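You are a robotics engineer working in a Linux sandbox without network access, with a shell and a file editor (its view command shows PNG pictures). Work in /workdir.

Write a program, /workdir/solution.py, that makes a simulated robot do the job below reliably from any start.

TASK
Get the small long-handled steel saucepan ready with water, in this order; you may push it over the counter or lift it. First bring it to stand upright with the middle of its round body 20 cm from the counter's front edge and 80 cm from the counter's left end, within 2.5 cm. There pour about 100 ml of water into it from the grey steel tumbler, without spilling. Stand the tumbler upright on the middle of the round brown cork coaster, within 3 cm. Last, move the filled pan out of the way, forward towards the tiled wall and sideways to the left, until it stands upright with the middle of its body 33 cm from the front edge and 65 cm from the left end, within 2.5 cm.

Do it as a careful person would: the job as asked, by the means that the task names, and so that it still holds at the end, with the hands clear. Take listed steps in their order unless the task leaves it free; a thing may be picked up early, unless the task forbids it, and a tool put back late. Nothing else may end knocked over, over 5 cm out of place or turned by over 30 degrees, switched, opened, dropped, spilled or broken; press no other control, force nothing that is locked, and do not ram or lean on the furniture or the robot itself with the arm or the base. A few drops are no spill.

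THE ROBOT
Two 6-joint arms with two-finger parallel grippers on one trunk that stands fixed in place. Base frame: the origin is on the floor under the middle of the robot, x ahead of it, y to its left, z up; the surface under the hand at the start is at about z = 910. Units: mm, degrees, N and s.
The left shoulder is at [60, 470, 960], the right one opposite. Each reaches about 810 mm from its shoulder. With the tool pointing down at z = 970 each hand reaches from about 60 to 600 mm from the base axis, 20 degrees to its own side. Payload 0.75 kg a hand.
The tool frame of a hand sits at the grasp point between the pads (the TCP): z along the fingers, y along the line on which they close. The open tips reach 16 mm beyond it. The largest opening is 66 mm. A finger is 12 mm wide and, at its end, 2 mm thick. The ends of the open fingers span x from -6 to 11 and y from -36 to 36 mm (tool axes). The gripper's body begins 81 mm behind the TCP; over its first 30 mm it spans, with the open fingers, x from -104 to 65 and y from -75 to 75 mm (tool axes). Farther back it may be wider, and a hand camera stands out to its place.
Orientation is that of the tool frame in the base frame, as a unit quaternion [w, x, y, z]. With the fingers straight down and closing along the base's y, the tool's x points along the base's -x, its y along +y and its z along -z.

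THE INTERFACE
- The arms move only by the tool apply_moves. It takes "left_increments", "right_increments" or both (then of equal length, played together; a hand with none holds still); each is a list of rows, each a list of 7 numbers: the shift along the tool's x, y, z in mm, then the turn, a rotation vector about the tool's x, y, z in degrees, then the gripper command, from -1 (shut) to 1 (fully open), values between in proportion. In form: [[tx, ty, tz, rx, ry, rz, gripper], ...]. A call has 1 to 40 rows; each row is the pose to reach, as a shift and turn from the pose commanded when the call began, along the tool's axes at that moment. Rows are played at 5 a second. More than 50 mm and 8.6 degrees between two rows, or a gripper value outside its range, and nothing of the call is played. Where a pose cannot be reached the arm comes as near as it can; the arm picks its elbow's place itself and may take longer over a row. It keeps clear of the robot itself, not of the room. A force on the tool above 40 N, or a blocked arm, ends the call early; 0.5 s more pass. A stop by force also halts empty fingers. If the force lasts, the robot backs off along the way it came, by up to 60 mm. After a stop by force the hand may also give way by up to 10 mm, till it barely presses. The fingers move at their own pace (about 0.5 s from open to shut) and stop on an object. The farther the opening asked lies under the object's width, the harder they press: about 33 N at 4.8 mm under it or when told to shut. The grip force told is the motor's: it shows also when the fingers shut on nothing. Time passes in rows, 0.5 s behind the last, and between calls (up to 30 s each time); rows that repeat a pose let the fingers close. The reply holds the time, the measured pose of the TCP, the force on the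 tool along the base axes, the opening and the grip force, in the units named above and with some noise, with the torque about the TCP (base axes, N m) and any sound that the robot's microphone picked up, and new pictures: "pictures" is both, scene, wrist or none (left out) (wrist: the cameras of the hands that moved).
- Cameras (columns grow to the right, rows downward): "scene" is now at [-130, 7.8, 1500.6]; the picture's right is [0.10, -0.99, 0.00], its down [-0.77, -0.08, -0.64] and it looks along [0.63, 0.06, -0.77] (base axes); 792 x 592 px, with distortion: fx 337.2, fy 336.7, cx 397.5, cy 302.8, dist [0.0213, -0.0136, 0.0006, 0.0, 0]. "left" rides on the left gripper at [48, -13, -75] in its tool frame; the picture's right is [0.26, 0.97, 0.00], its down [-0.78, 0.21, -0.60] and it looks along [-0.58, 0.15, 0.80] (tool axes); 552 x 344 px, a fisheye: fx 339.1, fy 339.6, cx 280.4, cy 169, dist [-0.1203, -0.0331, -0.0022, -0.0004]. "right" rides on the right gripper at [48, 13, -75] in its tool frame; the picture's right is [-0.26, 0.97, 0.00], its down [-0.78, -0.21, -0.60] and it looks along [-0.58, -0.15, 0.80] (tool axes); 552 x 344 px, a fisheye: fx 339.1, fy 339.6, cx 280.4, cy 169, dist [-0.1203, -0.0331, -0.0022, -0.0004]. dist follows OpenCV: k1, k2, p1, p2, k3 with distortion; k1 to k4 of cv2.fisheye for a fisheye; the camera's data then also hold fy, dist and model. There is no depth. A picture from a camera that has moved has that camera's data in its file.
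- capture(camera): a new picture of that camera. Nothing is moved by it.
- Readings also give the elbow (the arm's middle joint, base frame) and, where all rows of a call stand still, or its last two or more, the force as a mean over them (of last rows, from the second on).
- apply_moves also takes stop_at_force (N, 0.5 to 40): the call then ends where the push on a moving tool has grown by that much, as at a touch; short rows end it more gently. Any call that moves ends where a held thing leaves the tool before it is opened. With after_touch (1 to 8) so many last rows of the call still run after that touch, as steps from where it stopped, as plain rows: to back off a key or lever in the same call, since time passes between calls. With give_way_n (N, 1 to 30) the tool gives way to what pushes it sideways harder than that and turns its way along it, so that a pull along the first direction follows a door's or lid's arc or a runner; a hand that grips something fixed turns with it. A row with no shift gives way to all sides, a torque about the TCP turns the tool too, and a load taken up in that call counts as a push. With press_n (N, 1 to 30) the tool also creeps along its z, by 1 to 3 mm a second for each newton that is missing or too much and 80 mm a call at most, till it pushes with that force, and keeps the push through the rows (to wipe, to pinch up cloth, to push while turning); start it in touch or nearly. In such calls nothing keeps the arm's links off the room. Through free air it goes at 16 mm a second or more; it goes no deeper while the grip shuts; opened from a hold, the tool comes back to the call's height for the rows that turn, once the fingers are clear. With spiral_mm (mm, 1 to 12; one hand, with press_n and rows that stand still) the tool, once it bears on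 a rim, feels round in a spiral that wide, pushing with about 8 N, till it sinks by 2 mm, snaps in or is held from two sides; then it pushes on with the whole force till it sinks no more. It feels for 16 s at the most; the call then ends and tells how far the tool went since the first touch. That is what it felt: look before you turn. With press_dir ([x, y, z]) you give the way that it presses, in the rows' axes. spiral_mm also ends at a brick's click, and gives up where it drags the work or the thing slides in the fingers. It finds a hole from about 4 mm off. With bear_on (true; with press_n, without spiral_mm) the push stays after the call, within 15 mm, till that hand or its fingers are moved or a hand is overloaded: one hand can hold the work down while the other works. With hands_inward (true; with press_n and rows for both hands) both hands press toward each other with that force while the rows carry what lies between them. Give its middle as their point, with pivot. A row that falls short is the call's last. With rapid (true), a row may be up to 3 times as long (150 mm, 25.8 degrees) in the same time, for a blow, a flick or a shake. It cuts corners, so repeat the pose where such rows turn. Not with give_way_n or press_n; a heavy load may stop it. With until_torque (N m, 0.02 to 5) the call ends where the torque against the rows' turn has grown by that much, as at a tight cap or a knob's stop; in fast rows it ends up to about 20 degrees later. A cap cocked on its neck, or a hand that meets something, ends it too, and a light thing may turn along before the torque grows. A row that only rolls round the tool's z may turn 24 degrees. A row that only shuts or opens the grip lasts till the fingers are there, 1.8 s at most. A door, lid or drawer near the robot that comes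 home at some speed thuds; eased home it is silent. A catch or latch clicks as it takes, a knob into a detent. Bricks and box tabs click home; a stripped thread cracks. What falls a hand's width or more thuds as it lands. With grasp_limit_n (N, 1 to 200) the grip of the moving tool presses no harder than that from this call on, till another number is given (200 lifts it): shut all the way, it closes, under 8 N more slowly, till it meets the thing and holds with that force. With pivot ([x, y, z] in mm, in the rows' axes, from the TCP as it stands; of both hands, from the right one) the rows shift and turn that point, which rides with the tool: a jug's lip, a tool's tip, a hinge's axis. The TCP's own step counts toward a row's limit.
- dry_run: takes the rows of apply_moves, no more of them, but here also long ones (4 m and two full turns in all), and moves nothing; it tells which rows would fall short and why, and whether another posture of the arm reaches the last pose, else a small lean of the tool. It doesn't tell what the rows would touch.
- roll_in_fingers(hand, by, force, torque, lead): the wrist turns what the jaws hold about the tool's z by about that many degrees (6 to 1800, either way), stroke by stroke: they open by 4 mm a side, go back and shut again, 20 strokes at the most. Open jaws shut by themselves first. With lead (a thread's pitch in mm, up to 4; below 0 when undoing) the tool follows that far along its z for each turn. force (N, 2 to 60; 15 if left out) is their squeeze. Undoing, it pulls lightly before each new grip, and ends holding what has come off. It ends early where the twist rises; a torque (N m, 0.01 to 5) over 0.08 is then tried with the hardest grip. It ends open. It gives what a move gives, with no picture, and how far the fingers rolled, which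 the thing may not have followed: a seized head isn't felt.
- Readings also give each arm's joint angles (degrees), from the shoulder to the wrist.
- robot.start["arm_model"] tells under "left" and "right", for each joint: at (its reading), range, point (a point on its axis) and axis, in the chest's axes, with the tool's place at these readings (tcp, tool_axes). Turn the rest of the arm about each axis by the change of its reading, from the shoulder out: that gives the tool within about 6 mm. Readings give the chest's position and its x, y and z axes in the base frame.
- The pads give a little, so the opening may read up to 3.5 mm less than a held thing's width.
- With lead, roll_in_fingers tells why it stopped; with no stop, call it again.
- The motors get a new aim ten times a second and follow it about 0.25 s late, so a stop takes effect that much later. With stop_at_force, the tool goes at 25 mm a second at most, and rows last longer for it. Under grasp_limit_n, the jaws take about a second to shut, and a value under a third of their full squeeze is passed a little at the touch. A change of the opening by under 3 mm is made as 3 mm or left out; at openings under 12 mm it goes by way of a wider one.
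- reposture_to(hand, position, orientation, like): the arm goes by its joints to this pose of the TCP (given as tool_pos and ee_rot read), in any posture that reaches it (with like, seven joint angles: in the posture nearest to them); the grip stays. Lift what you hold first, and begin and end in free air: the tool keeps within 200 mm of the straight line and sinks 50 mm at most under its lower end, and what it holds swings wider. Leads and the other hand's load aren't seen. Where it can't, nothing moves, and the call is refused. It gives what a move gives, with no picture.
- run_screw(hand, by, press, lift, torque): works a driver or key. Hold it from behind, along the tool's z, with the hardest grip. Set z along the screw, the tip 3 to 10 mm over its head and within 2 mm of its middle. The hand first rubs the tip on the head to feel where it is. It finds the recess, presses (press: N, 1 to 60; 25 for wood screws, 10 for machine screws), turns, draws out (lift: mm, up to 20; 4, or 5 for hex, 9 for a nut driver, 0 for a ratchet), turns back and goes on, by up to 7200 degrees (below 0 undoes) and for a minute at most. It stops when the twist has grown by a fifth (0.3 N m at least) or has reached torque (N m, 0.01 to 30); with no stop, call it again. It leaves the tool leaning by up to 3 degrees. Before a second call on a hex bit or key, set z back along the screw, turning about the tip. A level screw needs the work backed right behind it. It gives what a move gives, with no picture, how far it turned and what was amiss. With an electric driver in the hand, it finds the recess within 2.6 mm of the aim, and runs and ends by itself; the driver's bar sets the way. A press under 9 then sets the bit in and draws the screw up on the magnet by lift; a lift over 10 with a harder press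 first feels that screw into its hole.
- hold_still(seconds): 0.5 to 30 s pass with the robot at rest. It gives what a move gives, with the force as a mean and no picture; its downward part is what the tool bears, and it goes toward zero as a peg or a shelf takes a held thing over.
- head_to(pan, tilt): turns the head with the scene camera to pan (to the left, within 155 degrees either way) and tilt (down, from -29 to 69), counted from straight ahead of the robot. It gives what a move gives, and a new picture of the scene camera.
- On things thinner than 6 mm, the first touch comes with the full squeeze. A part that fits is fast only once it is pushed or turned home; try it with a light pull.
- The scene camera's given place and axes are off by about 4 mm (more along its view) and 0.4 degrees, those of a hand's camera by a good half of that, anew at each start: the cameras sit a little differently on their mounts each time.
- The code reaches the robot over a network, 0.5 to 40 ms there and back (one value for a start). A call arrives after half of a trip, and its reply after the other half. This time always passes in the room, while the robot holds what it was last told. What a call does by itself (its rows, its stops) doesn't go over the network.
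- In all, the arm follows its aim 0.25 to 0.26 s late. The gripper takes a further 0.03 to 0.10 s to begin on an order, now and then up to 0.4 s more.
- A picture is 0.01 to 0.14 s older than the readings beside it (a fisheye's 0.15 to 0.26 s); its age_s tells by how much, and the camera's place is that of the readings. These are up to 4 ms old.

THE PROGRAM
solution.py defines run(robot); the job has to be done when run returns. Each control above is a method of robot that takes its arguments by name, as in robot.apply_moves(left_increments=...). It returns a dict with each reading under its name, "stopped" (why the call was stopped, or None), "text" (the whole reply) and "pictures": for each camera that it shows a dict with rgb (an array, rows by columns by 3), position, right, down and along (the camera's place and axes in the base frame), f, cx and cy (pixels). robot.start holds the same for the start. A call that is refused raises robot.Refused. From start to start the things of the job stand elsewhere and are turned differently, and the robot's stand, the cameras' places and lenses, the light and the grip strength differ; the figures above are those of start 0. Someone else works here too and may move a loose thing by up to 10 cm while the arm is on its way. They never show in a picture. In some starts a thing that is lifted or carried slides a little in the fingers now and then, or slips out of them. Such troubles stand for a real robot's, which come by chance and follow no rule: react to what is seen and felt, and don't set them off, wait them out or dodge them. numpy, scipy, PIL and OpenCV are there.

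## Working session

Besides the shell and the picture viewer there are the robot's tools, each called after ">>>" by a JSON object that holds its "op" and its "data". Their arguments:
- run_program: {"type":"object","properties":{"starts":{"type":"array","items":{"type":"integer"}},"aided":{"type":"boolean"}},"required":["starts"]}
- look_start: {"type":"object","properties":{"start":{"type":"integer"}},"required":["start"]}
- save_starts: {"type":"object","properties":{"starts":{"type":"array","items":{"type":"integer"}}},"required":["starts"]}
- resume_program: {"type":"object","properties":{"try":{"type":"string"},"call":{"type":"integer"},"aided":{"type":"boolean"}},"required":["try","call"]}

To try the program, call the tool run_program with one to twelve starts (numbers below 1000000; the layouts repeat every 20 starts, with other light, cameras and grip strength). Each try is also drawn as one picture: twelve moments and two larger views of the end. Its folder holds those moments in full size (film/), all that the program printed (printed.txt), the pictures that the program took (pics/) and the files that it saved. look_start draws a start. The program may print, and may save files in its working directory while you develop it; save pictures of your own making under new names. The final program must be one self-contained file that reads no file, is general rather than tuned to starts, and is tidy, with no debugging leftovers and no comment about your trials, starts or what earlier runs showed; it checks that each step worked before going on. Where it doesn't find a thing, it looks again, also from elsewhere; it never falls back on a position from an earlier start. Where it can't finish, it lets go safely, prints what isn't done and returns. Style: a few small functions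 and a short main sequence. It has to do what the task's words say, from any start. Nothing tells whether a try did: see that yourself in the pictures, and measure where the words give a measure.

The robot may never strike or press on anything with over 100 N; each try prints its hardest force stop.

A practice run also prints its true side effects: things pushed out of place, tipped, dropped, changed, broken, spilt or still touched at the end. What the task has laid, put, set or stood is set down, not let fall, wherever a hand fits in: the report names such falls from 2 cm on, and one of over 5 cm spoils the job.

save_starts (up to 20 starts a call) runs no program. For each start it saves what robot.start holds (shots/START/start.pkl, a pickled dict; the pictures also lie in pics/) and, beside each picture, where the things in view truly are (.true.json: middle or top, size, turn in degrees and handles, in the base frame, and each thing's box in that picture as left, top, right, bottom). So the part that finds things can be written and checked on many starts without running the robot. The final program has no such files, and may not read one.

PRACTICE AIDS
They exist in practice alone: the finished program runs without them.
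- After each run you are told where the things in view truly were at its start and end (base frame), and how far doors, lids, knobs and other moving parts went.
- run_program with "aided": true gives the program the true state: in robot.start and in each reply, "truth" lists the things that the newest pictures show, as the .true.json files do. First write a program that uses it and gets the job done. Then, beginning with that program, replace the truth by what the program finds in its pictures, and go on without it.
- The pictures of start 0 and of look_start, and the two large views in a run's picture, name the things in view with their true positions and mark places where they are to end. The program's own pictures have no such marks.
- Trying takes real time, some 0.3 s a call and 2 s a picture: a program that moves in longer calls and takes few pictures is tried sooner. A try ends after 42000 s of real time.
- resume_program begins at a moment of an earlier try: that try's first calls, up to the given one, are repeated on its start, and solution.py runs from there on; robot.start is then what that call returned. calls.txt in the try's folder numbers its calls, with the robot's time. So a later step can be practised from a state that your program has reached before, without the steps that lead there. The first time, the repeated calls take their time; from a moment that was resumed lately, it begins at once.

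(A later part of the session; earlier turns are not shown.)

>>> {"op": "run_program", "data": {"starts": [12,3,6,10,14,13,7,1], "aided": true}}

```text
start 12: the program ran to its end; ended at 263 s after 139 calls; force stops 0; side effects: none; picture: runs/014_start12/film.png
truly, at the start (base frame, mm): milk pan middle [299.0, 255.0, 959.0], turned 90.0 degrees; granite counter top [620.0, -150.0, 910.0], turned -90.0 degrees; steel tumbler middle [490.0, -239.0, 957.0], turned 81.0 degrees; coaster middle [635.0, -244.0, 913.0], turned 166.0 degrees; kitchen scale tare button middle [528.0, 309.0, 929.0], slid to -0.0 (shut 0.0, open 2.0)
truly, at the end (base frame, mm): milk pan middle [504.0, 193.0, 959.0], turned 147.0 degrees; granite counter top [620.0, -150.0, 910.0], turned -90.0 degrees; steel tumbler middle [638.0, -242.0, 963.0], turned 50.0 degrees; coaster middle [635.0, -244.0, 913.0], turned 166.0 degrees; kitchen scale tare button middle [528.0, 309.0, 929.0], slid to -0.0 (shut 0.0, open 2.0); mortar middle [590.0, 610.0, 955.0], turned -90.0 degrees; kitchen scale middle [610.0, 370.0, 919.0], turned -86.0 degrees; top drawer middle [472.0, 490.0, 779.0], slid to 0.0 (shut 0.0, open 475.0)
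truly, parts that move: kitchen scale tare button slides from 0 (shut) to 2 (open) mm: -0 at the start, -0 to -0 on the way, -0 at the end; top drawer slides from 0 (shut) to 475 (open) mm: 0 at the start, 0 to 0 on the way, 0 at the end; kettle switch turns from 0 (shut) to 14 (open) degrees: 0 at the start, 0 to 0 on the way, 0 at the end; grinder dial turns from 0 (shut) to 144 (open) degrees: 0 at the start, 0 to 0 on the way, 0 at the end; kettle lid turns from 0 (shut) to 82 (open) degrees: -0 at the start, -0 to -0 on the way, -0 at the end; second drawer slides from 0 (shut) to 475 (open) mm: 0 at the start, 0 to 0 on the way, 0 at the end
Done, with 106 ml in the pan.

start 3: the program ran to its end; ended at 232 s after 125 calls; force stops 0; side effects: none; picture: runs/014_start3/film.png
truly, at the start (base frame, mm): milk pan middle [363.0, 160.0, 959.0], turned 90.0 degrees; granite counter top [620.0, -150.0, 910.0], turned -90.0 degrees; steel tumbler middle [380.0, -168.0, 957.0], turned -67.0 degrees; coaster middle [623.0, -189.0, 913.0], turned 119.0 degrees; kitchen scale tare button middle [528.0, 309.0, 929.0], slid to -0.0 (shut 0.0, open 2.0)
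truly, at the end (base frame, mm): milk pan middle [501.0, 197.0, 959.0], turned 142.0 degrees; granite counter top [620.0, -150.0, 910.0], turned -90.0 degrees; steel tumbler middle [628.0, -191.0, 963.0], turned -81.0 degrees; coaster middle [623.0, -189.0, 913.0], turned 119.0 degrees; kitchen scale tare button middle [528.0, 309.0, 929.0], slid to -0.0 (shut 0.0, open 2.0); mortar middle [590.0, 610.0, 955.0], turned -90.0 degrees; kitchen scale middle [610.0, 370.0, 919.0], turned -86.0 degrees; top drawer middle [472.0, 490.0, 779.0], slid to 0.0 (shut 0.0, open 475.0)
truly, parts that move: kitchen scale tare button slides from 0 (shut) to 2 (open) mm: -0 at the start, -0 to -0 on the way, -0 at the end; top drawer slides from 0 (shut) to 475 (open) mm: 0 at the start, 0 to 0 on the way, 0 at the end; kettle switch turns from 0 (shut) to 14 (open) degrees: 0 at the start, 0 to 0 on the way, 0 at the end; grinder dial turns from 0 (shut) to 144 (open) degrees: 0 at the start, 0 to 0 on the way, 0 at the end; kettle lid turns from 0 (shut) to 82 (open) degrees: -0 at the start, -0 to -0 on the way, -0 at the end; second drawer slides from 0 (shut) to 475 (open) mm: 0 at the start, 0 to 0 on the way, 0 at the end
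Done, with 103 ml in the pan.

start 6: the program ran to its end; ended at 236 s after 125 calls; force stops 0; side effects: none; picture: runs/014_start6/film.png
truly, at the start (base frame, mm): milk pan middle [430.0, 194.0, 959.0], turned 90.0 degrees; granite counter top [670.0, -200.0, 910.0], turned -90.0 degrees; steel tumbler middle [387.0, -247.0, 957.0], turned 158.0 degrees; coaster middle [716.0, -258.0, 913.0], turned -152.0 degrees; mortar middle [640.0, 560.0, 955.0], turned -90.0 degrees; kitchen scale tare button middle [578.0, 259.0, 929.0], slid to -0.0 (shut 0.0, open 2.0)
truly, at the end (base frame, mm): milk pan middle [553.0, 143.0, 959.0], turned 146.0 degrees; granite counter top [670.0, -200.0, 910.0], turned -90.0 degrees; steel tumbler middle [717.0, -258.0, 963.0], turned 142.0 degrees; coaster middle [716.0, -258.0, 913.0], turned -153.0 degrees; mortar middle [640.0, 560.0, 955.0], turned -90.0 degrees
truly, parts that move: kitchen scale tare button slides from 0 (shut) to 2 (open) mm: -0 at the start, -0 to -0 on the way, -0 at the end; kettle switch turns from 0 (shut) to 14 (open) degrees: 0 at the start, 0 to 0 on the way, 0 at the end; top drawer slides from 0 (shut) to 475 (open) mm: 0 at the start, 0 to 0 on the way, 0 at the end; grinder dial turns from 0 (shut) to 144 (open) degrees: 0 at the start, 0 to 0 on the way, 0 at the end; second drawer slides from 0 (shut) to 475 (open) mm: 0 at the start, 0 to 0 on the way, 0 at the end; kettle lid turns from 0 (shut) to 82 (open) degrees: -0 at the start, -0 to -0 on the way, -0 at the end
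Done, with 107 ml in the pan.

start 10: the program ran to its end; ended at 258 s after 138 calls; force stops 0; side effects: none; picture: runs/014_start10/film.png
truly, at the start (base frame, mm): milk pan middle [345.0, 213.0, 959.0], turned 90.0 degrees; granite counter top [670.0, -200.0, 910.0], turned -90.0 degrees; steel tumbler middle [495.0, -350.0, 957.0], turned 103.0 degrees; coaster middle [505.0, -237.0, 913.0], turned -86.0 degrees; mortar middle [640.0, 560.0, 955.0], turned -90.0 degrees; kitchen scale tare button middle [578.0, 259.0, 929.0], slid to -0.0 (shut 0.0, open 2.0)
truly, at the end (base frame, mm): milk pan middle [544.0, 158.0, 959.0], turned 142.0 degrees; granite counter top [670.0, -200.0, 910.0], turned -90.0 degrees; steel tumbler middle [513.0, -233.0, 963.0], turned 118.0 degrees; coaster middle [505.0, -237.0, 913.0], turned -86.0 degrees; mortar middle [640.0, 560.0, 955.0], turned -90.0 degrees
truly, parts that move: kitchen scale tare button slides from 0 (shut) to 2 (open) mm: -0 at the start, -0 to -0 on the way, -0 at the end; kettle switch turns from 0 (shut) to 14 (open) degrees: 0 at the start, 0 to 0 on the way, 0 at the end; top drawer slides from 0 (shut) to 475 (open) mm: 0 at the start, 0 to 0 on the way, 0 at the end; grinder dial turns from 0 (shut) to 144 (open) degrees: 0 at the start, 0 to 0 on the way, 0 at the end; second drawer slides from 0 (shut) to 475 (open) mm: 0 at the start, 0 to 0 on the way, 0 at the end; kettle lid turns from 0 (shut) to 82 (open) degrees: -0 at the start, -0 to -0 on the way, -0 at the end
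Trouble: the pan has moved
Done, with 103 ml in the pan.

start 14: the program ran to its end; ended at 225 s after 115 calls; force stops 0; side effects: none; picture: runs/014_start14/film.png
truly, at the start (base frame, mm): milk pan middle [385.0, 142.0, 959.0], turned 90.0 degrees; granite counter top [620.0, -250.0, 910.0], turned -90.0 degrees; steel tumbler middle [445.0, -251.0, 957.0], turned -111.0 degrees; coaster middle [636.0, -248.0, 913.0], turned -59.0 degrees; mortar middle [590.0, 510.0, 955.0], turned -90.0 degrees; kitchen scale tare button middle [528.0, 209.0, 929.0], slid to -0.0 (shut 0.0, open 2.0); pestle middle [610.0, 625.0, 929.0], turned -2.0 degrees; top drawer middle [472.0, 390.0, 779.0], slid to 0.0 (shut 0.0, open 475.0)
truly, at the end (base frame, mm): milk pan middle [508.0, 97.0, 959.0], turned 140.0 degrees; granite counter top [620.0, -250.0, 910.0], turned -90.0 degrees; steel tumbler middle [649.0, -248.0, 963.0], turned -120.0 degrees; coaster middle [636.0, -248.0, 913.0], turned -59.0 degrees; mortar middle [590.0, 510.0, 955.0], turned -90.0 degrees; kitchen scale tare button middle [528.0, 209.0, 929.0], slid to -0.0 (shut 0.0, open 2.0)
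truly, parts that move: kitchen scale tare button slides from 0 (shut) to 2 (open) mm: -0 at the start, -0 to -0 on the way, -0 at the end; top drawer slides from 0 (shut) to 475 (open) mm: 0 at the start, 0 to 0 on the way, 0 at the end; kettle switch turns from 0 (shut) to 14 (open) degrees: 0 at the start, 0 to 0 on the way, 0 at the end; grinder dial turns from 0 (shut) to 144 (open) degrees: 0 at the start, 0 to 0 on the way, 0 at the end; kettle lid turns from 0 (shut) to 82 (open) degrees: -0 at the start, -0 to -0 on the way, -0 at the end; second drawer slides from 0 (shut) to 475 (open) mm: 0 at the start, 0 to 0 on the way, 0 at the end
Done, with 100 ml in the pan.

start 13: the program ran to its end; ended at 240 s after 124 calls; force stops 0; side effects: none; picture: runs/014_start13/film.png
truly, at the start (base frame, mm): milk pan middle [440.0, 95.0, 959.0], turned 90.0 degrees; granite counter top [720.0, -250.0, 910.0], turned -90.0 degrees; steel tumbler middle [426.0, -209.0, 957.0], turned -157.0 degrees; coaster middle [760.0, -234.0, 913.0], turned -36.0 degrees
truly, at the end (base frame, mm): milk pan middle [593.0, 94.0, 959.0], turned 148.0 degrees; granite counter top [720.0, -250.0, 910.0], turned -90.0 degrees; steel tumbler middle [769.0, -229.0, 963.0], turned 177.0 degrees; coaster middle [760.0, -234.0, 913.0], turned -36.0 degrees
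truly, parts that move: kettle switch turns from 0 (shut) to 14 (open) degrees: 0 at the start, 0 to 0 on the way, 0 at the end; grinder dial turns from 0 (shut) to 144 (open) degrees: 0 at the start, 0 to 0 on the way, 0 at the end; left counter cupboard door turns from 0 (shut) to 108 (open) degrees: 0 at the start, 0 to 0 on the way, 0 at the end; kitchen scale tare button slides from 0 (shut) to 2 (open) mm: -0 at the start, -0 to -0 on the way, -0 at the end; top drawer slides from 0 (shut) to 475 (open) mm: 0 at the start, 0 to 0 on the way, 0 at the end; second drawer slides from 0 (shut) to 475 (open) mm: 0 at the start, 0 to 0 on the way, 0 at the end; kettle lid turns from 0 (shut) to 82 (open) degrees: -0 at the start, -0 to -0 on the way, -0 at the end
Done, with 102 ml in the pan.

start 7: the program ran to its end; ended at 193 s after 106 calls; force stops 0; side effects: none; picture: runs/014_start7/film.png
truly, at the start (base frame, mm): milk pan middle [432.0, 365.0, 959.0], turned 90.0 degrees; granite counter top [670.0, 0.0, 910.0], turned -90.0 degrees; steel tumbler middle [505.0, -160.0, 957.0], turned 30.0 degrees; coaster middle [634.0, -130.0, 913.0], turned -167.0 degrees; kitchen scale tare button middle [578.0, 459.0, 929.0], slid to -0.0 (shut 0.0, open 2.0)
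truly, at the end (base frame, mm): milk pan middle [537.0, 330.0, 959.0], turned 162.0 degrees; granite counter top [670.0, 0.0, 910.0], turned -90.0 degrees; steel tumbler middle [641.0, -130.0, 963.0], turned 22.0 degrees; coaster middle [634.0, -130.0, 913.0], turned -167.0 degrees; kitchen scale tare button middle [578.0, 459.0, 929.0], slid to -0.0 (shut 0.0, open 2.0)
truly, parts that move: kitchen scale tare button slides from 0 (shut) to 2 (open) mm: -0 at the start, -0 to -0 on the way, -0 at the end; kettle switch turns from 0 (shut) to 14 (open) degrees: 0 at the start, 0 to 0 on the way, 0 at the end; induction plate heat dial turns from 210 (shut) to 0 (open) degrees: 210 at the start, 210 to 210 on the way, 210 at the end; narrow unit drawer slides from 0 (shut) to 475 (open) mm: 0 at the start, 0 to 0 on the way, 0 at the end; top drawer slides from 0 (shut) to 475 (open) mm: 0 at the start, 0 to 0 on the way, 0 at the end; grinder dial turns from 0 (shut) to 144 (open) degrees: 0 at the start, 0 to 0 on the way, 0 at the end; second drawer slides from 0 (shut) to 475 (open) mm: 0 at the start, 0 to 0 on the way, 0 at the end; kettle lid turns from 0 (shut) to 82 (open) degrees: -0 at the start, -0 to -0 on the way, -0 at the end
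Done, with 94 ml in the pan.

start 1: the program ran to its end; ended at 202 s after 111 calls; force stops 0; side effects: none; picture: runs/014_start1/film.png
truly, at the start (base frame, mm): milk pan middle [371.0, 202.0, 959.0], turned 90.0 degrees; granite counter top [620.0, -50.0, 910.0], turned -90.0 degrees; steel tumbler middle [393.0, -10.0, 957.0], turned 166.0 degrees; coaster middle [579.0, -166.0, 913.0], turned -28.0 degrees; teaspoon middle [605.0, -355.0, 918.0], turned 6.0 degrees; tea strainer middle [635.0, -520.0, 934.0], turned -2.0 degrees
truly, at the end (base frame, mm): milk pan middle [498.0, 280.0, 959.0], turned 153.0 degrees; granite counter top [620.0, -50.0, 910.0], turned -90.0 degrees; steel tumbler middle [582.0, -173.0, 963.0], turned 148.0 degrees; coaster middle [579.0, -166.0, 913.0], turned -28.0 degrees; kitchen scale tare button middle [528.0, 409.0, 929.0], slid to -0.0 (shut 0.0, open 2.0); kitchen scale middle [610.0, 470.0, 919.0], turned -86.0 degrees
truly, parts that move: kitchen scale tare button slides from 0 (shut) to 2 (open) mm: -0 at the start, -0 to -0 on the way, -0 at the end; kettle switch turns from 0 (shut) to 14 (open) degrees: 0 at the start, 0 to 0 on the way, 0 at the end; grinder dial turns from 0 (shut) to 144 (open) degrees: 0 at the start, 0 to 0 on the way, 0 at the end; kettle lid turns from 0 (shut) to 82 (open) degrees: -0 at the start, -0 to -0 on the way, -0 at the end; narrow unit drawer slides from 0 (shut) to 475 (open) mm: 0 at the start, 0 to 0 on the way, 0 at the end; top drawer slides from 0 (shut) to 475 (open) mm: 0 at the start, 0 to 0 on the way, 0 at the end; induction plate heat dial turns from 210 (shut) to 0 (open) degrees: 210 at the start, 210 to 210 on the way, 210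 at the end; second drawer slides from 0 (shut) to 475 (open) mm: 0 at the start, 0 to 0 on the way, 0 at the end
Done, with 106 ml in the pan.
```

```bash
cd /workdir; wc -l dev/sol.py solution.py; cat dev/sol.py
```

```text
  572 dev/sol.py
  630 solution.py
 1202 total
"""Bring the saucepan to its place, pour 100 ml into it, stand the tumbler on the coaster, move the pan aside.

The head's camera finds the things. The right hand holds the tumbler. The left hand slides the pan by its handle,
and its camera reads the water's level in the tumbler.
Units: mm, degrees, ml. A place is a point on the counter top, in the base frame.
"""
import cv2
import numpy as np
from scipy.spatial.transform import Rotation

POUR_AT, END_AT = (200., 800.), (330., 650.)    # the pan's places, from the front edge and from the left end
SPARE_AT = 130., 1080.                          # a place for the tumbler if the job can't be finished
AMOUNT = 100.

TOP, SLAB, BEVEL = 910., 36., 5.                # the counter
PAN_R, PAN_H = 69.5, 70.                        # the pan's rim
CUP_R, CUP_H, CUP_NECK = 37., 92.5, 87.         # the tumbler's rim, and the height at which its lip flares out
MAT_R, MAT_H = 50., 6.                          # the coaster

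HANDLE_OUT, HANDLE_H, HANDLE_PITCH = 140., 71., 65.     # where and how the handle is held
CUP_GRIP, CUP_PITCH, POUR_PITCH = 40., 28., 15.         # where and how the tumbler is held
CARRY_H = 185.
WAIT_AT, GAUGE_AT = np.array([440., -470., TOP]), np.array([235., 165., TOP])   # where the tumbler is held up
LOOKS = (10, 42), (28, 48), (-8, 50)            # the head's pan and tilt
HAND = 200.                                     # from the wrist to the TCP
UP = np.array([0., 0., 1.])


class Trouble(Exception):
    """A step has to be begun again."""


# ---------------------------------------------------------------- geometry

def heading(angle):
    a = np.radians(angle)
    return np.stack([np.cos(a), np.sin(a), 0 * a], -1)


def unit(v):
    return v / np.linalg.norm(v, axis=-1, keepdims=True)


def apart(a, b):
    return np.linalg.norm((a - b)[:2])


def around(place):
    """The area in which to look for a thing that was at this place."""
    return place + [[-130, -130, 0], [130, 130, 0]]


def grid(xs, ys, z):
    return np.stack(np.meshgrid(xs, ys, [z], indexing="ij"), -1)[:, :, 0]


def aim(azimuth, pitch, roll=0.):
    """The tool's orientation; the pitch counts down from level."""
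    return Rotation.from_euler("ZYZ", [azimuth, 90 + pitch, roll], degrees=True)


def wall(height):
    """The tumbler's radius."""
    return 27.1 + .069 * height


def volume(level, tilt=0.):
    """The water in the tumbler when it reaches this level on the side that the tumbler is tilted to."""
    height, across = np.meshgrid(np.arange(2.1, CUP_NECK, .2), np.arange(-.99, 1, .02))
    radius = wall(height) - .3
    wet = height - level < np.tan(np.radians(tilt)) * (across * radius - wall(level) + .3)
    return np.sum(wet * 2 * radius ** 2 * np.sqrt(1 - across ** 2)) * .2 * .02 / 1000


def tilt_that_keeps(amount):
    tilts = np.arange(88., 29, -2)
    return np.interp(amount, [volume(CUP_NECK, tilt) for tilt in tilts], tilts)


# ---------------------------------------------------------------- pictures

class View:
    """A picture with its camera."""

    def __init__(self, picture, mount=np.eye(3)):
        self.rgb = np.asarray(picture["rgb"], np.float32)
        self.brown = self.rgb[..., 0] - self.rgb[..., 2]
        self.light = np.log((self.rgb.mean(2) - 2 * (self.brown - 40).clip(0)).clip(30 * (self.brown > 40)) + 12)
        self.eye = np.array(picture["position"], float)
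        self.axes = mount @ [picture["right"], picture["down"], picture["along"]]
        self.matrix = np.array([[picture["f"], 0, picture["cx"]], [0, picture["fy"], picture["cy"]], [0, 0, 1.]])
        self.dist = np.array(picture["dist"], float)
        self.fisheye = picture["model"] == "fisheye"

    def pixels(self, points):
        x, y, z = np.moveaxis((points - self.eye) @ self.axes.T, -1, 0)
        k = self.dist
        if self.fisheye:
            r = np.hypot(x, y) + 1e-9
            t = np.minimum(np.arctan2(r, z), 1.25)
            s = t * np.polyval([*k[::-1], 1], t * t) / r
            u, v = x * s, y * s
        else:
            x, y = x / np.maximum(z, 1), y / np.maximum(z, 1)
            r2 = np.minimum(x * x + y * y, 3)
            s = np.polyval([k[4], k[1], k[0], 1], r2)
            u = x * s + 2 * k[2] * x * y + k[3] * (r2 + 2 * x * x)
            v = y * s + 2 * k[3] * x * y + k[2] * (r2 + 2 * y * y)
        return np.stack([u, v, np.ones_like(u)], -1) @ self.matrix[:2].T

    def sample(self, image, points):
        """The image's values at a table of points; NaN outside the picture."""
        at = self.pixels(points).astype(np.float32)
        return cv2.remap(image, at, None, cv2.INTER_LINEAR, borderValue=(np.nan,) * 3)

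    def step(self, image, points, across):
        return np.nan_to_num(self.sample(image, points + across) - self.sample(image, points - across))

    def mount_error(self):
        """The turn of the scene camera that makes the room's straight lines run along the base axes."""
        ends = cv2.createLineSegmentDetector().detect(self.rgb.mean(2).astype(np.uint8))[0].reshape(-1, 2, 2)
        length = np.linalg.norm(ends[:, 0] - ends[:, 1], axis=1)
        ends, length = ends[length > 15], length[length > 15]
        flat = cv2.undistortPoints(ends.reshape(-1, 1, 2), self.matrix, self.dist).reshape(-1, 2, 2)
        rays = unit(np.dstack([flat, np.ones((len(flat), 2))]) @ self.axes)
        normal, lever = unit(np.cross(rays[:, 0], rays[:, 1])), np.sqrt(1.01 - rays.mean(1) ** 2)
        turn, each = Rotation.identity(), np.arange(len(ends))
        for width in (.02, .015, .01, .007, .005, .005, .005):
            turned = turn.apply(normal)
            axis = (np.abs(turned) / lever).argmin(1)
            miss = (turned / lever)[each, axis]
            slope = np.cross(turned, np.eye(3)[axis]) / lever[each, axis, None]
            weighted = slope.T * length ** 1.5 / (1 + (miss / width) ** 2) ** 2
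            turn = Rotation.from_rotvec(-np.linalg.solve(weighted @ slope + 100 * np.eye(3), weighted @ miss)) * turn
        return turn.apply(self.axes) @ self.axes.T


def peak(values, score, reach):
    """The middle of a score's highest peak, and its height."""
    best = score.argmax()
    weight = (score - score[best] / 2).clip(0) * (np.abs(values - values[best]) <= reach)
    return values @ weight / (weight.sum() + 1e-9), score[best]


# The spot_ and sight_ functions give what they find and its clarity, which is over 1 where it can be trusted.

def spot_corner(view):
    """The counter's front left corner: its front stands out against the wood, its end against the wall."""
    xs, ys = np.arange(150., 600), np.arange(450., 1250, 1.5)
    brown = np.log((view.rgb[..., 0] + 25) / (view.rgb[..., 2] + 25))
    steps = view.step(brown, grid(xs, np.arange(-400., 500, 5), TOP - SLAB), 3 * heading(180))
    front, clear_front = peak(xs, steps.clip(-.3, .3).mean(1) / .3, 6)
    steps = view.step(view.light, grid(front + np.arange(30, 720, 5), ys, TOP), 4.5 * heading(90))
    left, clear_left = peak(ys, steps.clip(-.4, .4).mean(0) / .4, 9)
    return np.array([front, left + BEVEL, TOP]), min(clear_front, clear_left) / .3


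def ring_scores(view, image, radii, cap, xs, ys, z):
    """For each middle on a grid: how much higher the image is, all round, at a pair's first radius than its second."""
    cell = xs[1] - xs[0]
    pad = int(np.max(radii) / cell) + 2
    flat = view.sample(image, grid(*(a[0] + cell * np.arange(-pad, len(a) + pad) for a in (xs, ys)), z))

    def at(offset):
        i, j = np.rint(offset[:2] / cell).astype(int) + pad
        return flat[i:i + len(xs), j:j + len(ys)]

    ways = heading(np.arange(0, 360, 7.5))
    return np.min([sum(np.nan_to_num(at(way * high) - at(way * low)).clip(-cap, cap) for way in ways)
                   for high, low in radii], 0) / (cap * len(ways))


def spot_round(view, area, image, height, radii, cap, least):
    (x0, y0, z), (x1, y1, _) = area
    xs, ys = np.arange(x0, x1, 2.), np.arange(y0, y1, 2.)
    score = ring_scores(view, image, radii, cap, xs, ys, z + height)
    i, j = np.unravel_index(score.argmax(), score.shape)
    xs, ys = xs[i] + np.arange(-8, 8.1, .5), ys[j] + np.arange(-8, 8.1, .5)
    fine = ring_scores(view, image, radii, 3 * cap, xs, ys, z + height)
    weight = (fine - .8 * fine.max()).clip(0) + 1e-9
    return np.tensordot(weight, grid(xs, ys, z), 2) / weight.sum(), score.max() / least


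def spot_pan(view, area):
    """A bright bowl on the dark counter."""
    return spot_round(view, area, view.light, PAN_H, [(PAN_R - 3, PAN_R + 4), (PAN_R - 25, PAN_R + 15)], .5, .48)


def spot_tumbler(view, area):
    """A bright ring with a dark inside."""
    return spot_round(view, area, view.light, CUP_H, [(CUP_R - 2, CUP_R + 4.5), (CUP_R - 2, CUP_R - 10.5)], .4, .43)


def spot_coaster(view, area):
    """A brown disc."""
    return spot_round(view, area, view.brown, -MAT_H / 2, [(MAT_R - 6, MAT_R + 6)], 30, .48)


def spot_handle(view, pan):
    """The way that the pan's dark handle points: it begins with a bright ferrule and ends with a hole."""
    ways, light = np.arange(360.), cv2.GaussianBlur(view.light, (0, 0), .7)

    def at(outs, across, height):
        along = heading(ways)[:, None] * np.reshape(outs, (-1, 1))
        return view.sample(light, pan + along + heading(ways + 90)[:, None] * across + height * UP)

    beside = at([98, 104, 110], -5, 64), at([80, 84, 88], 17, 54), at([80, 84, 88], -17, 54)
    ferrule = np.nan_to_num(at([76, 80, 84], 0, 54).mean(1) - np.mean(beside, 2).max(0))
    outs = np.arange(200., 214, 2)
    beside = [at(outs + x, y, 99) for x, y, _ in 8 * heading(np.arange(0, 360, 60))]
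    hole = np.nan_to_num(np.min(beside, 0) - at(outs, 0, 99)).max(1)
    ferrule = np.max([np.roll(ferrule, shift) for shift in range(-4, 5)], 0)
    return peak(ways, np.sqrt(ferrule.clip(0, .5) * hole.clip(0)) / .25, 3)


def search(edges, spread, wide):
    """Cross-entropy search about zero for the sharpest steps, which edges(tries, width) gives at ever less width."""
    def score(tries, width):
        steps = np.hstack(edges(tries, width)).mean(2)
        return np.mean(steps / (np.abs(steps) + 12), 1)

    random = np.random.default_rng(0)
    mean, scatter = np.zeros(len(spread)), np.diag(np.square(spread))
    for width in np.geomspace(wide, .7, 30):
        tries = random.multivariate_normal(mean, scatter, 500)
        best = tries[score(tries, width).argsort()[-40:]]
        scatter = (scatter + (best - mean).T @ (best - mean) / len(best)) / 2
        mean = best.mean(0)
    return mean, score(mean[None], .7)[0]


def on_tumbler(view, middle, tries, height, radius, angle):
    """For each try (a shift of the tumbler's middle at the grip's height, and a lean): points on it, the outward
    directions there, and its axis. Angles count from the camera's side."""
    middle = middle + tries[:, None, :3]
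    axis = unit(np.c_[tries[:, 3:], np.ones(len(tries))])[:, None]
    side = unit(np.cross(axis, view.eye - middle))
    out = heading(angle)[:, :1] * np.cross(side, axis) + heading(angle)[:, 1:2] * side
    return middle + axis * np.reshape(height - CUP_GRIP, (-1, 1)) + out * np.reshape(radius, (-1, 1)), out, axis


def sight_outline(view, middle):
    """The tumbler's middle, seen from the side: by its flanks, its foot and the dark band under its lip."""
    heights, arc = np.tile(np.linspace(6, 82, 24), 2), np.linspace(-60, 60, 12)
    graze = np.degrees(np.arccos(wall(heights) / max(apart(view.eye, middle), 50))) * np.repeat([1, -1], 24)

    def edges(tries, width):
        points, out, axis = on_tumbler(view, middle, tries, heights, wall(heights) + .3, graze)
        steps = [np.abs(view.step(view.rgb, points, out * width))]
        for height, radius, lighter in ((1.2, 24.5, -1), (CUP_NECK, 32.5, -1), (CUP_H, CUP_R, 1)):
            points = on_tumbler(view, middle, tries, height, radius, arc)[0]
            steps.append(view.step(view.rgb, points, axis * lighter * width))
        return steps

    fit, score = search(edges, (12, 12, 8, .04, .04), 4)
    return middle + fit[:3], score / .45


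def sight_level(view, middle, highest):
    """The water's level, seen from above: the bright lip gives the pose, and the far wall is lighter under water."""
    def edges(tries, width):
        rim, out, _ = on_tumbler(view, middle, tries, CUP_H, CUP_R, np.arange(0., 360, 7.5))
        neck, far, axis = on_tumbler(view, middle, tries, CUP_NECK + .5, 32.8, np.linspace(100, 260, 24))
        return view.step(view.rgb, rim, -out * width), view.step(view.rgb, neck, (axis + far) * width * .7)

    fit, score = search(edges, (14, 14, 10, .06, .06), 6)
    heights, arc = np.arange(3., highest + 2, .25), np.arange(160., 206, 1.5)
    lines = np.vstack([on_tumbler(view, middle, fit[None], h, wall(h) - .3, arc)[0] for h in heights])
    dark = np.percentile(np.nan_to_num(view.sample(view.rgb, lines)).mean(2), 25, axis=1) + 1
    level, contrast = peak(heights[8:-8], (dark[:-16] - dark[16:]) / np.median(dark[:36]), 3)
    return level, min(score / .58, contrast / .13)


# ---------------------------------------------------------------- the arms

class Arm:
    """One arm. Every move starts from the newest reading, so what the soft joints sag is made up."""

    def __init__(self, robot, reading, side, shoulder_y):
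        self.robot, self.reading, self.side = robot, reading, side
        self.shoulder = np.array([60., shoulder_y, 960.])
        self.grip = 1.

    @property
    def place(self):
        return np.array(self.reading[self.side + "_tool_pos"], float)

    @property
    def turn(self):
        return Rotation.from_quat(np.roll(self.reading[self.side + "_ee_rot"], -1))

    @property
    def holding(self):
        return self.grip < 0 and self.reading[self.side + "_opening"] > 12

    def azimuth(self, point, bend=0.):
        """The tool's heading at a point, with the wrist bent sideways by about that much."""
        x, y, _ = point - self.shoulder
        return np.degrees(np.arctan2(y, x)) + bend * (1 - .9 * HAND / np.hypot(x, y))

    def view(self):
        return View(self.robot.capture(camera=self.side)["pictures"][self.side])

    def glide(self, place, turn, seconds):
        """One smooth, straight move; tells whether the arm got through it."""
        back = self.turn.inv()
        whole = np.r_[back.apply(place - self.place), (back * turn).as_rotvec(degrees=True)]
        shares = (1 - np.cos(np.linspace(0, np.pi, min(int(5 * seconds) + 2, 40))[1:])) / 2
        rows = [[*(share * whole).tolist(), self.grip] for share in [*shares, 1.]]
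        reply = self.robot.apply_moves(**{self.side + "_increments": rows})
        self.reading.update(reply)
        if self.grip < 0 and not self.holding:
            raise Trouble(f"the {self.side} hand holds nothing")
        return not reply["stopped"] and not any("out of reach" in key for key in reply)

    def move(self, place, turn=None, speed=100., within=30.):
        """Go there, and again while the reading isn't within so many mm."""
        turn = self.turn if turn is None else turn
        for _ in range(4):
            swing = (self.turn.inv() * turn).magnitude()
            through = self.glide(place, turn, max(np.linalg.norm(place - self.place) / speed, swing / .4, .4))
            miss = np.linalg.norm(self.place - place)
            if through and miss < within:
                return
        if miss > max(within, 15):
            raise Trouble(f"the {self.side} hand can't get to {place.round()}")

    def fingers(self, grip):
        self.grip = grip
        self.glide(self.place, self.turn, .8)

    def take(self, width):
        self.fingers(-1.)
        if abs(self.reading[self.side + "_opening"] - width) > 7:
            self.fingers(1.)
            raise Trouble(f"the {self.side} hand has a wrong grip")

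    def touch_down(self, expected):
        """Sink in small steps until the hand stops following near the expected height, then ease the push."""
        heights = [np.inf, np.inf, self.place[2]]
        while heights[-3] - heights[-1] > 3.5 or heights[-1] > expected + 14:
            if len(heights) > 17:
                raise Trouble(f"the {self.side} hand doesn't feel the counter where it should be")
            self.glide(self.place - 5 * UP, self.turn, 0.)
            heights.append(self.place[2])
        self.glide(self.place + 7 * UP, self.turn, 0.)

    def park(self):
        """Open, back away from what is near, and go out of the head camera's way."""
        home = self.shoulder + [200, 0, 210]
        if self.grip < 1:
            self.fingers(1.)
        if self.place[2] < TOP + 140:
            self.move(self.place - self.turn.apply(100 * UP) + 10 * UP, speed=50)
        if np.linalg.norm(self.place - home) > 30:
            self.move(home, aim(0, 90), speed=150)


# ---------------------------------------------------------------- the job

class Job:
    """Each step tells whether it finds its aim reached; if not, it works towards it."""

    def __init__(self, robot):
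        self.robot, self.reading = robot, dict(robot.start)
        self.left, self.right = Arm(robot, self.reading, "left", 470.), Arm(robot, self.reading, "right", -470.)
        self.mount = np.eye(3)
        self.corner = self.worktop = self.cup_area = None
        self.hold = None                        # from the tumbler's place, as seen, to the TCP, as read
        self.levels = []                        # of the water in the tumbler

    def achieve(self, step):
        for _ in range(8):
            try:
                self.clear_view()
                if step():
                    return True
            except (Trouble, self.robot.Refused) as why:
                print("Trouble:", why)
        return False

    def clear_view(self):
        self.left.park()
        if self.right.holding:
            self.carry(WAIT_AT)
        else:
            self.right.park()

    def look(self, pan, tilt):
        self.reading.update(self.robot.head_to(pan=pan, tilt=tilt))
        return View(self.reading["pictures"]["scene"], self.mount)

    def find(self, spot, *where):
        for look in LOOKS:
            found, clarity = spot(self.look(*look), *where)
            if clarity > 1:
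                return found
        raise Trouble(f"can't see the {spot.__name__[5:]}")

    def confirm(self, spot, place):
        if apart(self.find(spot, around(place)), place) > 15:
            raise Trouble(f"the {spot.__name__[5:]} has moved")

    def measured(self, from_front, from_left):
        return self.corner + [from_front, -from_left, 0]

    def survey(self):
        self.mount = self.look(*LOOKS[0]).mount_error() @ self.mount
        self.corner = self.find(spot_corner)
        self.worktop = self.cup_area = np.array([self.measured(30, 1400), self.measured(420, 330)])
        return True

    # The pan

    def take_handle(self, pan):
        way = self.find(spot_handle, pan)
        place, turn = pan + HANDLE_OUT * heading(way) + HANDLE_H * UP, aim(way + 180, HANDLE_PITCH)
        for back, within in ((115, 30), (55, 6), (28, 6)):
            self.left.move(place - turn.apply(back * UP), turn, speed=130, within=within)
            self.confirm(spot_pan, pan)
        self.left.move(place, turn, speed=60, within=4)
        self.left.take(27)
        return way

    def slide_pan(self, measures):
        """Slide the pan to a place, turning its handle towards the shoulder."""
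        arm, goal = self.left, self.measured(*measures)
        pan = self.find(spot_pan, self.worktop)
        if apart(pan, goal) < 11:
            return True
        swing = (arm.azimuth(goal) - self.take_handle(pan)) % 360 - 180
        height = arm.place[2] + 1
        for _ in range(3):
            pan = self.find(spot_pan, around(pan))
            if apart(pan, goal) < 5:
                break
            lever, facing = arm.place - pan, arm.turn
            for share in np.linspace(0, 1, int(max(apart(goal, pan) / 50, abs(swing) / 15)) + 2)[1:]:
                spin = Rotation.from_euler("z", share * swing, degrees=True)
                place = pan + share * (goal - pan) + spin.apply(lever)
                arm.move(np.r_[place[:2], height], spin * facing, speed=40, within=30 if share < 1 else 5)
            pan, swing = goal, 0.
        return False

    # The tumbler

    def upright(self, place, height, short=0., bend=None):
        """The right hand's pose for the upright tumbler over a place, or so much short of it."""
        bend = np.interp(apart(place, self.right.shoulder), [650, 740], [20, 4]) if bend is None else bend
        way = self.right.azimuth(place, bend)
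        return place + height * UP - short * heading(way), aim(way, CUP_PITCH)

    def take_tumbler(self):
        arm = self.right
        place = self.find(spot_tumbler, self.cup_area)
        for height, within in ((CARRY_H, 30), (CUP_GRIP + 12, 6)):
            arm.move(*self.upright(place, height, 80), within=within)
            self.confirm(spot_tumbler, place)
        middle, turn = self.upright(place, CUP_GRIP)
        ahead = unit(turn.apply(UP) * [1, 1, 0])
        for stops in ((60, 36), (0,)):
            middle, clarity = sight_outline(arm.view(), middle)
            if clarity < 1:
                raise Trouble("the tumbler isn't in front of the hand")
            for short in stops:
                arm.move(middle - short * ahead, turn, speed=40)
        arm.take(2 * wall(CUP_GRIP))
        self.hold = arm.place - place

    def carry(self, place, bend=None):
        """Raise the tumbler clear of the pan and its handle, then take it over a place."""
        arm = self.right
        if arm.place[2] < TOP + CARRY_H - 12:
            arm.move(np.r_[arm.place[:2], TOP + CARRY_H], speed=60, within=10)
        arm.move(*self.upright(place, CARRY_H, bend=bend), within=10)

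    def set_down(self, place):
        self.right.move(*self.upright(place + self.hold, 25), speed=50, within=5)
        self.right.touch_down((place + self.hold)[2])
        self.cup_area = around(place)
        self.right.park()

    def gauge(self):
        """Show the tumbler to the left hand's camera; gives the water in it."""
        self.carry(GAUGE_AT, bend=0.)
        middle = self.right.place
        for aside, above in ((0, 164), (12, 150), (-12, 170)):
            way = self.left.azimuth(middle) + aside
            self.left.move(middle + above * UP - 60 * heading(way), aim(way, 84), speed=150, within=8)
            self.robot.hold_still(seconds=1)
            level, clarity = sight_level(self.left.view(), middle, self.levels[-1] + 3 if self.levels else 80)
            if clarity > 1:
                self.levels.append(level)
                return volume(level)
        raise Trouble("can't see the water in the tumbler")

    def tip(self, pan, tilt):
        """Roll the tumbler to a tilt with its lip over the pan, and back; gives the tilt that was read."""
        arm, pitches = self.right, np.radians([CUP_PITCH, POUR_PITCH])
        way = arm.azimuth(pan, -24)

        def pose(lean, height):
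            roll = np.arccos((np.cos(np.radians(lean)) - np.sin(pitches).prod()) / np.cos(pitches).prod())
            place = pan + 8 * heading(way) - 72 * heading(way + 90) + height * UP
            return place, aim(way, POUR_PITCH, -np.degrees(roll))

        arm.move(*pose(20, CARRY_H))
        arm.move(*pose(20, 165), within=6)
        self.confirm(spot_pan, pan)
        arm.glide(*pose(tilt, 145), 6.)
        self.robot.hold_still(seconds=1.5)
        axis = (arm.turn * aim(0, CUP_PITCH).inv()).apply(UP)
        arm.move(*pose(20, CARRY_H), within=12)
        return np.degrees(np.arccos(axis[2]))

    # The steps

    def bring_pan(self):
        """The tumbler is taken up first, as it may stand in the pan's way."""
        if not self.right.holding:
            self.take_tumbler()
            return False
        return self.slide_pan(POUR_AT)

    def pour(self):
        """Pour most of the water by the tumbler's shape, then the rest by what that tilt has really kept."""
        if not self.bring_pan():
            return False
        pan = self.find(spot_pan, self.worktop)
        kept, lag = self.gauge(), 6.
        full = volume(self.levels[0])
        for share in (.85, 1., 1., 1.):
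            if full - kept > .94 * AMOUNT:
                return True
            tilt = self.tip(pan, tilt_that_keeps(full - share * AMOUNT - lag))
            kept = self.gauge()
            lag = kept - volume(CUP_NECK, tilt)
        return False

    def stand_tumbler(self):
        mat = self.find(spot_coaster, self.worktop + [[0, 0, MAT_H], [140, 0, MAT_H]])
        if self.right.holding:
            for height, short in ((CARRY_H, 110), (110, 30)):
                self.right.move(*self.upright(mat, height, short))
                self.confirm(spot_coaster, mat)
            self.set_down(mat)
        elif apart(self.find(spot_tumbler, self.cup_area), mat) < 20:
            return True
        else:
            self.take_tumbler()
        return False

    def move_pan_aside(self):
        return self.slide_pan(END_AT) and self.stand_tumbler()

    def let_go(self):
        if self.right.holding:
            self.carry(self.measured(*SPARE_AT))
            self.set_down(self.measured(*SPARE_AT))
        return True


def run(robot):
    job = Job(robot)
    steps = [job.survey, job.bring_pan, job.pour, job.stand_tumbler, job.move_pan_aside]
    while steps and job.achieve(steps[0]):
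        steps.pop(0)
    if steps:
        job.achieve(job.let_go)
        print("Not done:", ", ".join(step.__name__.replace("_", " ") for step in steps))
    else:
        print(f"Done, with {volume(job.levels[0]) - volume(job.levels[-1]):.0f} ml in the pan.")
```

```bash
cd /workdir/dev; python ev.py 14; cat wrap.py; cat ev.py; ls /workdir /workdir/tries 2>/dev/null | tail -40
```

```text
  1 corner [ 6. -2.] pan1 [ 3. -6.] pan2 [ 3. -6.] cup [ 3. -7.] lean [10, 9] ml [118, 12] = 106 tilt [74] F25 cor2.17 tum1.83 out1.39 pan1.82 han1.97 lev1.33 coa1.82
  3 corner [5. 2.] pan1 [-2. -2.] pan2 [-2. -1.] cup [ 5. -2.] lean [2, 2, 2] ml [145, 59, 42] = 103 tilt [66, 70] F25 cor2.64 tum1.54 out1.42 pan1.82 han1.54 lev1.36 coa1.75
  6 corner [-1.  0.] pan1 [ 3. -1.] pan2 [ 3. -1.] cup [1. 0.] lean [2, 1, 1] ml [143, 61, 36] = 107 tilt [66, 71] F25 cor2.39 tum1.32 out1.42 pan1.73 han1.33 lev1.19 coa1.69
  7 corner [4. 6.] pan1 [-4.  6.] pan2 [-3.  4.] cup [7. 0.] lean [3, 3] ml [122, 28] = 94 tilt [72] F30 cor2.03 tum1.27 out1.58 pan1.55 han1.74 lev1.30 coa1.82
 10 corner [-1.  3.] pan1 [-8. 17.] pan2 [-9. 10.] cup [8. 4.] lean [3, 2, 2] ml [138, 58, 35] = 103 tilt [68, 73] F26 cor2.91 tum1.52 out1.11 pan1.63 han1.68 lev1.38 coa1.86
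        Trouble: the pan has moved
 12 corner [3. 2.] pan1 [4. 1.] pan2 [5. 0.] cup [3. 2.] lean [4, 6, 7, 11] ml [142, 57, 48, 36] = 106 tilt [67, 71, 73] F25 cor2.59 tum1.74 out1.59 pan1.64 han2.09 lev1.31 coa1.84
 13 corner [-1.  0.] pan1 [1. 5.] pan2 [-5.  2.] cup [9. 5.] lean [1, 2, 2] ml [132, 51, 29] = 103 tilt [70, 75] F36 cor2.60 tum1.31 out1.43 pan1.61 han1.89 lev1.29 coa1.80
 14 corner [ 2. -1.] pan1 [ 3. -2.] pan2 [ 3. -3.] cup [13.  0.] lean [2, 3, 3] ml [134, 41, 35] = 99 tilt [69, 71] F25 cor2.41 tum1.76 out1.43 pan1.68 han1.40 lev1.36 coa1.86


# ======================= development wrapper =======================
import pickle as _pk, traceback as _tb, builtins as _b, functools as _ft
np.set_printoptions(precision=1, suppress=True, linewidth=250)
_LOG = []; _F = [None]
def note(*a):
    _b.print('   ##', *a, file=_F[0]); _LOG.append(('note', a, {}))
def print(*a):
    _b.print(*a); note('PRINT', *map(str, a))
def _watch(f):
    @_ft.wraps(f)
    def g(*a):
        r = f(*a); note(f.__name__, np.round(r[0], 1), round(float(r[1]), 2)); return r
    return g
for _n in [n for n in globals() if n.startswith(('spot_', 'sight_')) and n != 'spot_round']: globals()[_n] = _watch(globals()[_n])
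def _mark(name):
    f = getattr(Job, name)
    @_ft.wraps(f)
    def g(s, *a, **k):
        note('>' + name, *a); r = f(s, *a, **k)
        if r is not None: note('<' + name, r)
        return r
    setattr(Job, name, g)
for _n in ('take_tumbler', 'take_handle', 'gauge', 'tip', 'set_down', 'slide_pan', 'stand_tumbler'): _mark(_n)
def _tr(r, n):
    for t in r.get('truth', []):
        if t['name'] == n: return t
class _Proxy:
    def __init__(s, robot):
        s._r = robot; s.start = robot.start; s.Refused = robot.Refused; _LOG.append(('start', {}, robot.start))
    def __getattr__(s, name):
        def call(**k):
            r = getattr(s._r, name)(**k); _LOG.append((name, k, r))
            line = f"{len([l for l in _LOG if l[0]!='note'])-1:3d} {name[:5]}"
            for side in ('left', 'right'):
                rows = k.get(side + '_increments')
                if rows or (name == 'hold_still' and side == 'right'):
                    line += f" t={r['time_s']:.0f} {side[0]} n={len(rows or [])} p={np.round(r[side+'_tool_pos']).astype(int).tolist()} q={np.delete(np.round(r[side+'_joint angles']),2).astype(int).tolist()} F={np.linalg.norm(r[side+'_wrist_force']):.0f} op={r[side+'_opening']}".replace(', ', ',')
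            if name == 'capture': line += ' ' + k['camera']
            if 'pictures' in r and r['pictures']:
                for n, l in (('milk pan', 'P'), ('steel tumbler', 'T'), ('coaster', 'M')):
                    t = _tr(r, n)
                    if t:
                        c = np.array(t['centre'])
                        if l == 'P': c = c - 74.5 * heading(t['yaw']) - 3 * heading(t['yaw'] - 90)
                        line += f" {l}={c.round().astype(int).tolist()}".replace(', ', ',') + (f" y{t['yaw']:.0f}" if l == 'P' else '') + (f" t{t['tilt']}" if l != 'M' else '')
            if r.get('stopped'): line += ' STOP ' + r['stopped'][:110]
            for key in r:
                if 'reach' in key or 'short' in key or 'sound' in key or 'heard' in key: line += f' !!{key}: {str(r[key])[:150]}'
            _b.print(line, file=_F[0]); return r
        return call
_run = run
def run(robot):
    _F[0] = open('out.txt', 'w')
    try: _run(_Proxy(robot))
    except Exception: _b.print(_tb.format_exc(), file=_F[0]); _b.print(_tb.format_exc()[-300:])
    finally: _F[0].close(); _pk.dump(_LOG, open('log.pkl', 'wb'))
"summary of tries from out.txt (aided tries give true errors)"
import sys,re,glob,json,numpy as np
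np.set_printoptions(precision=0,suppress=True,linewidth=220)
LAY={0:(280,850),1:(230,900),2:(230,800),3:(230,800),4:(230,900),5:(280,850),6:(280,750),7:(280,950),8:(230,800),9:(230,700),10:(280,750),11:(230,700),12:(230,800),13:(330,700),14:(230,700),15:(230,850),16:(230,700),17:(230,950),18:(280,950),19:(330,700)}
def vec(l,k):
    m=re.search(r' '+k+r'=(\[[^\]]*\])',l); return np.array(json.loads(m.group(1)),float) if m else None
def summary(d):
    s=int(d.split('start')[-1]); f,l=LAY[s%20]; T=open(d+'/out.txt').read().splitlines()
    cl={}; o=[]; P=C=M=None; pour=[]; g=[]; tl=[]; F=0; ev=[]; corner=None; lean=[]
    for i,x in enumerate(T):
        m=re.match(r'   ## (s[pi]\w+) (.*) ([-\d.]+)$',x)
        if m:
            cl.setdefault(m.group(1)[5:].strip('_'),[]).append(float(m.group(3)))
            if m.group(1)=='spot_corner': corner=np.array(m.group(2).strip('[]').split(),float)[:2]-[f,l]
        for k in 'PTM':
            v=vec(x,k)
            if v is not None:
                if k=='P':P=v
                if k=='T':C=v
                if k=='M':M=v
        m=re.search(r' F=(\d+)',x); F=max(F,int(m.group(1))) if m else F
        if '<tip' in x: tl.append(round(float(x.split()[-1])))
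        if '>gauge' in x and P is not None: pour.append(P[:2]-[f+200,l-800])
        if '<gauge' in x:
            g.append(round(float(x.split()[-1]))); m=re.search(r'T=\S+ t(\d+)',T[i-2]); lean.append(m and int(m.group(1)))
        if 'STOP' in x or '!!' in x: ev.append(x[:4]+x[x.find('STOP' if 'STOP' in x else '!!'):][:70])
        if 'Trouble' in x or 'Error' in x or 'Not done' in x: ev.append(x.replace('   ## PRINT ',''))
    o=f'{s:3d} corner {corner}'
    if P is not None: o+=f' pan1 {pour and pour[-1]} pan2 {P[:2]-[f+330,l-650]} cup {(C-M)[:2]} lean {lean}'
    o+=f' ml {g} = {g and g[0]-g[-1]} tilt {tl} F{F} '+' '.join(f'{k[:3]}{min(v):.2f}' for k,v in cl.items())
    print(o)
    for e in ev[:8]: print('       ',e)
for n in sys.argv[1:]:
    for d in sorted(glob.glob(f'/workdir/runs/{int(n):03d}_start*'),key=lambda d:int(d.split('start')[-1])): summary(d)
/workdir:
dev
pics
runs
shots
solution.py
start0
```

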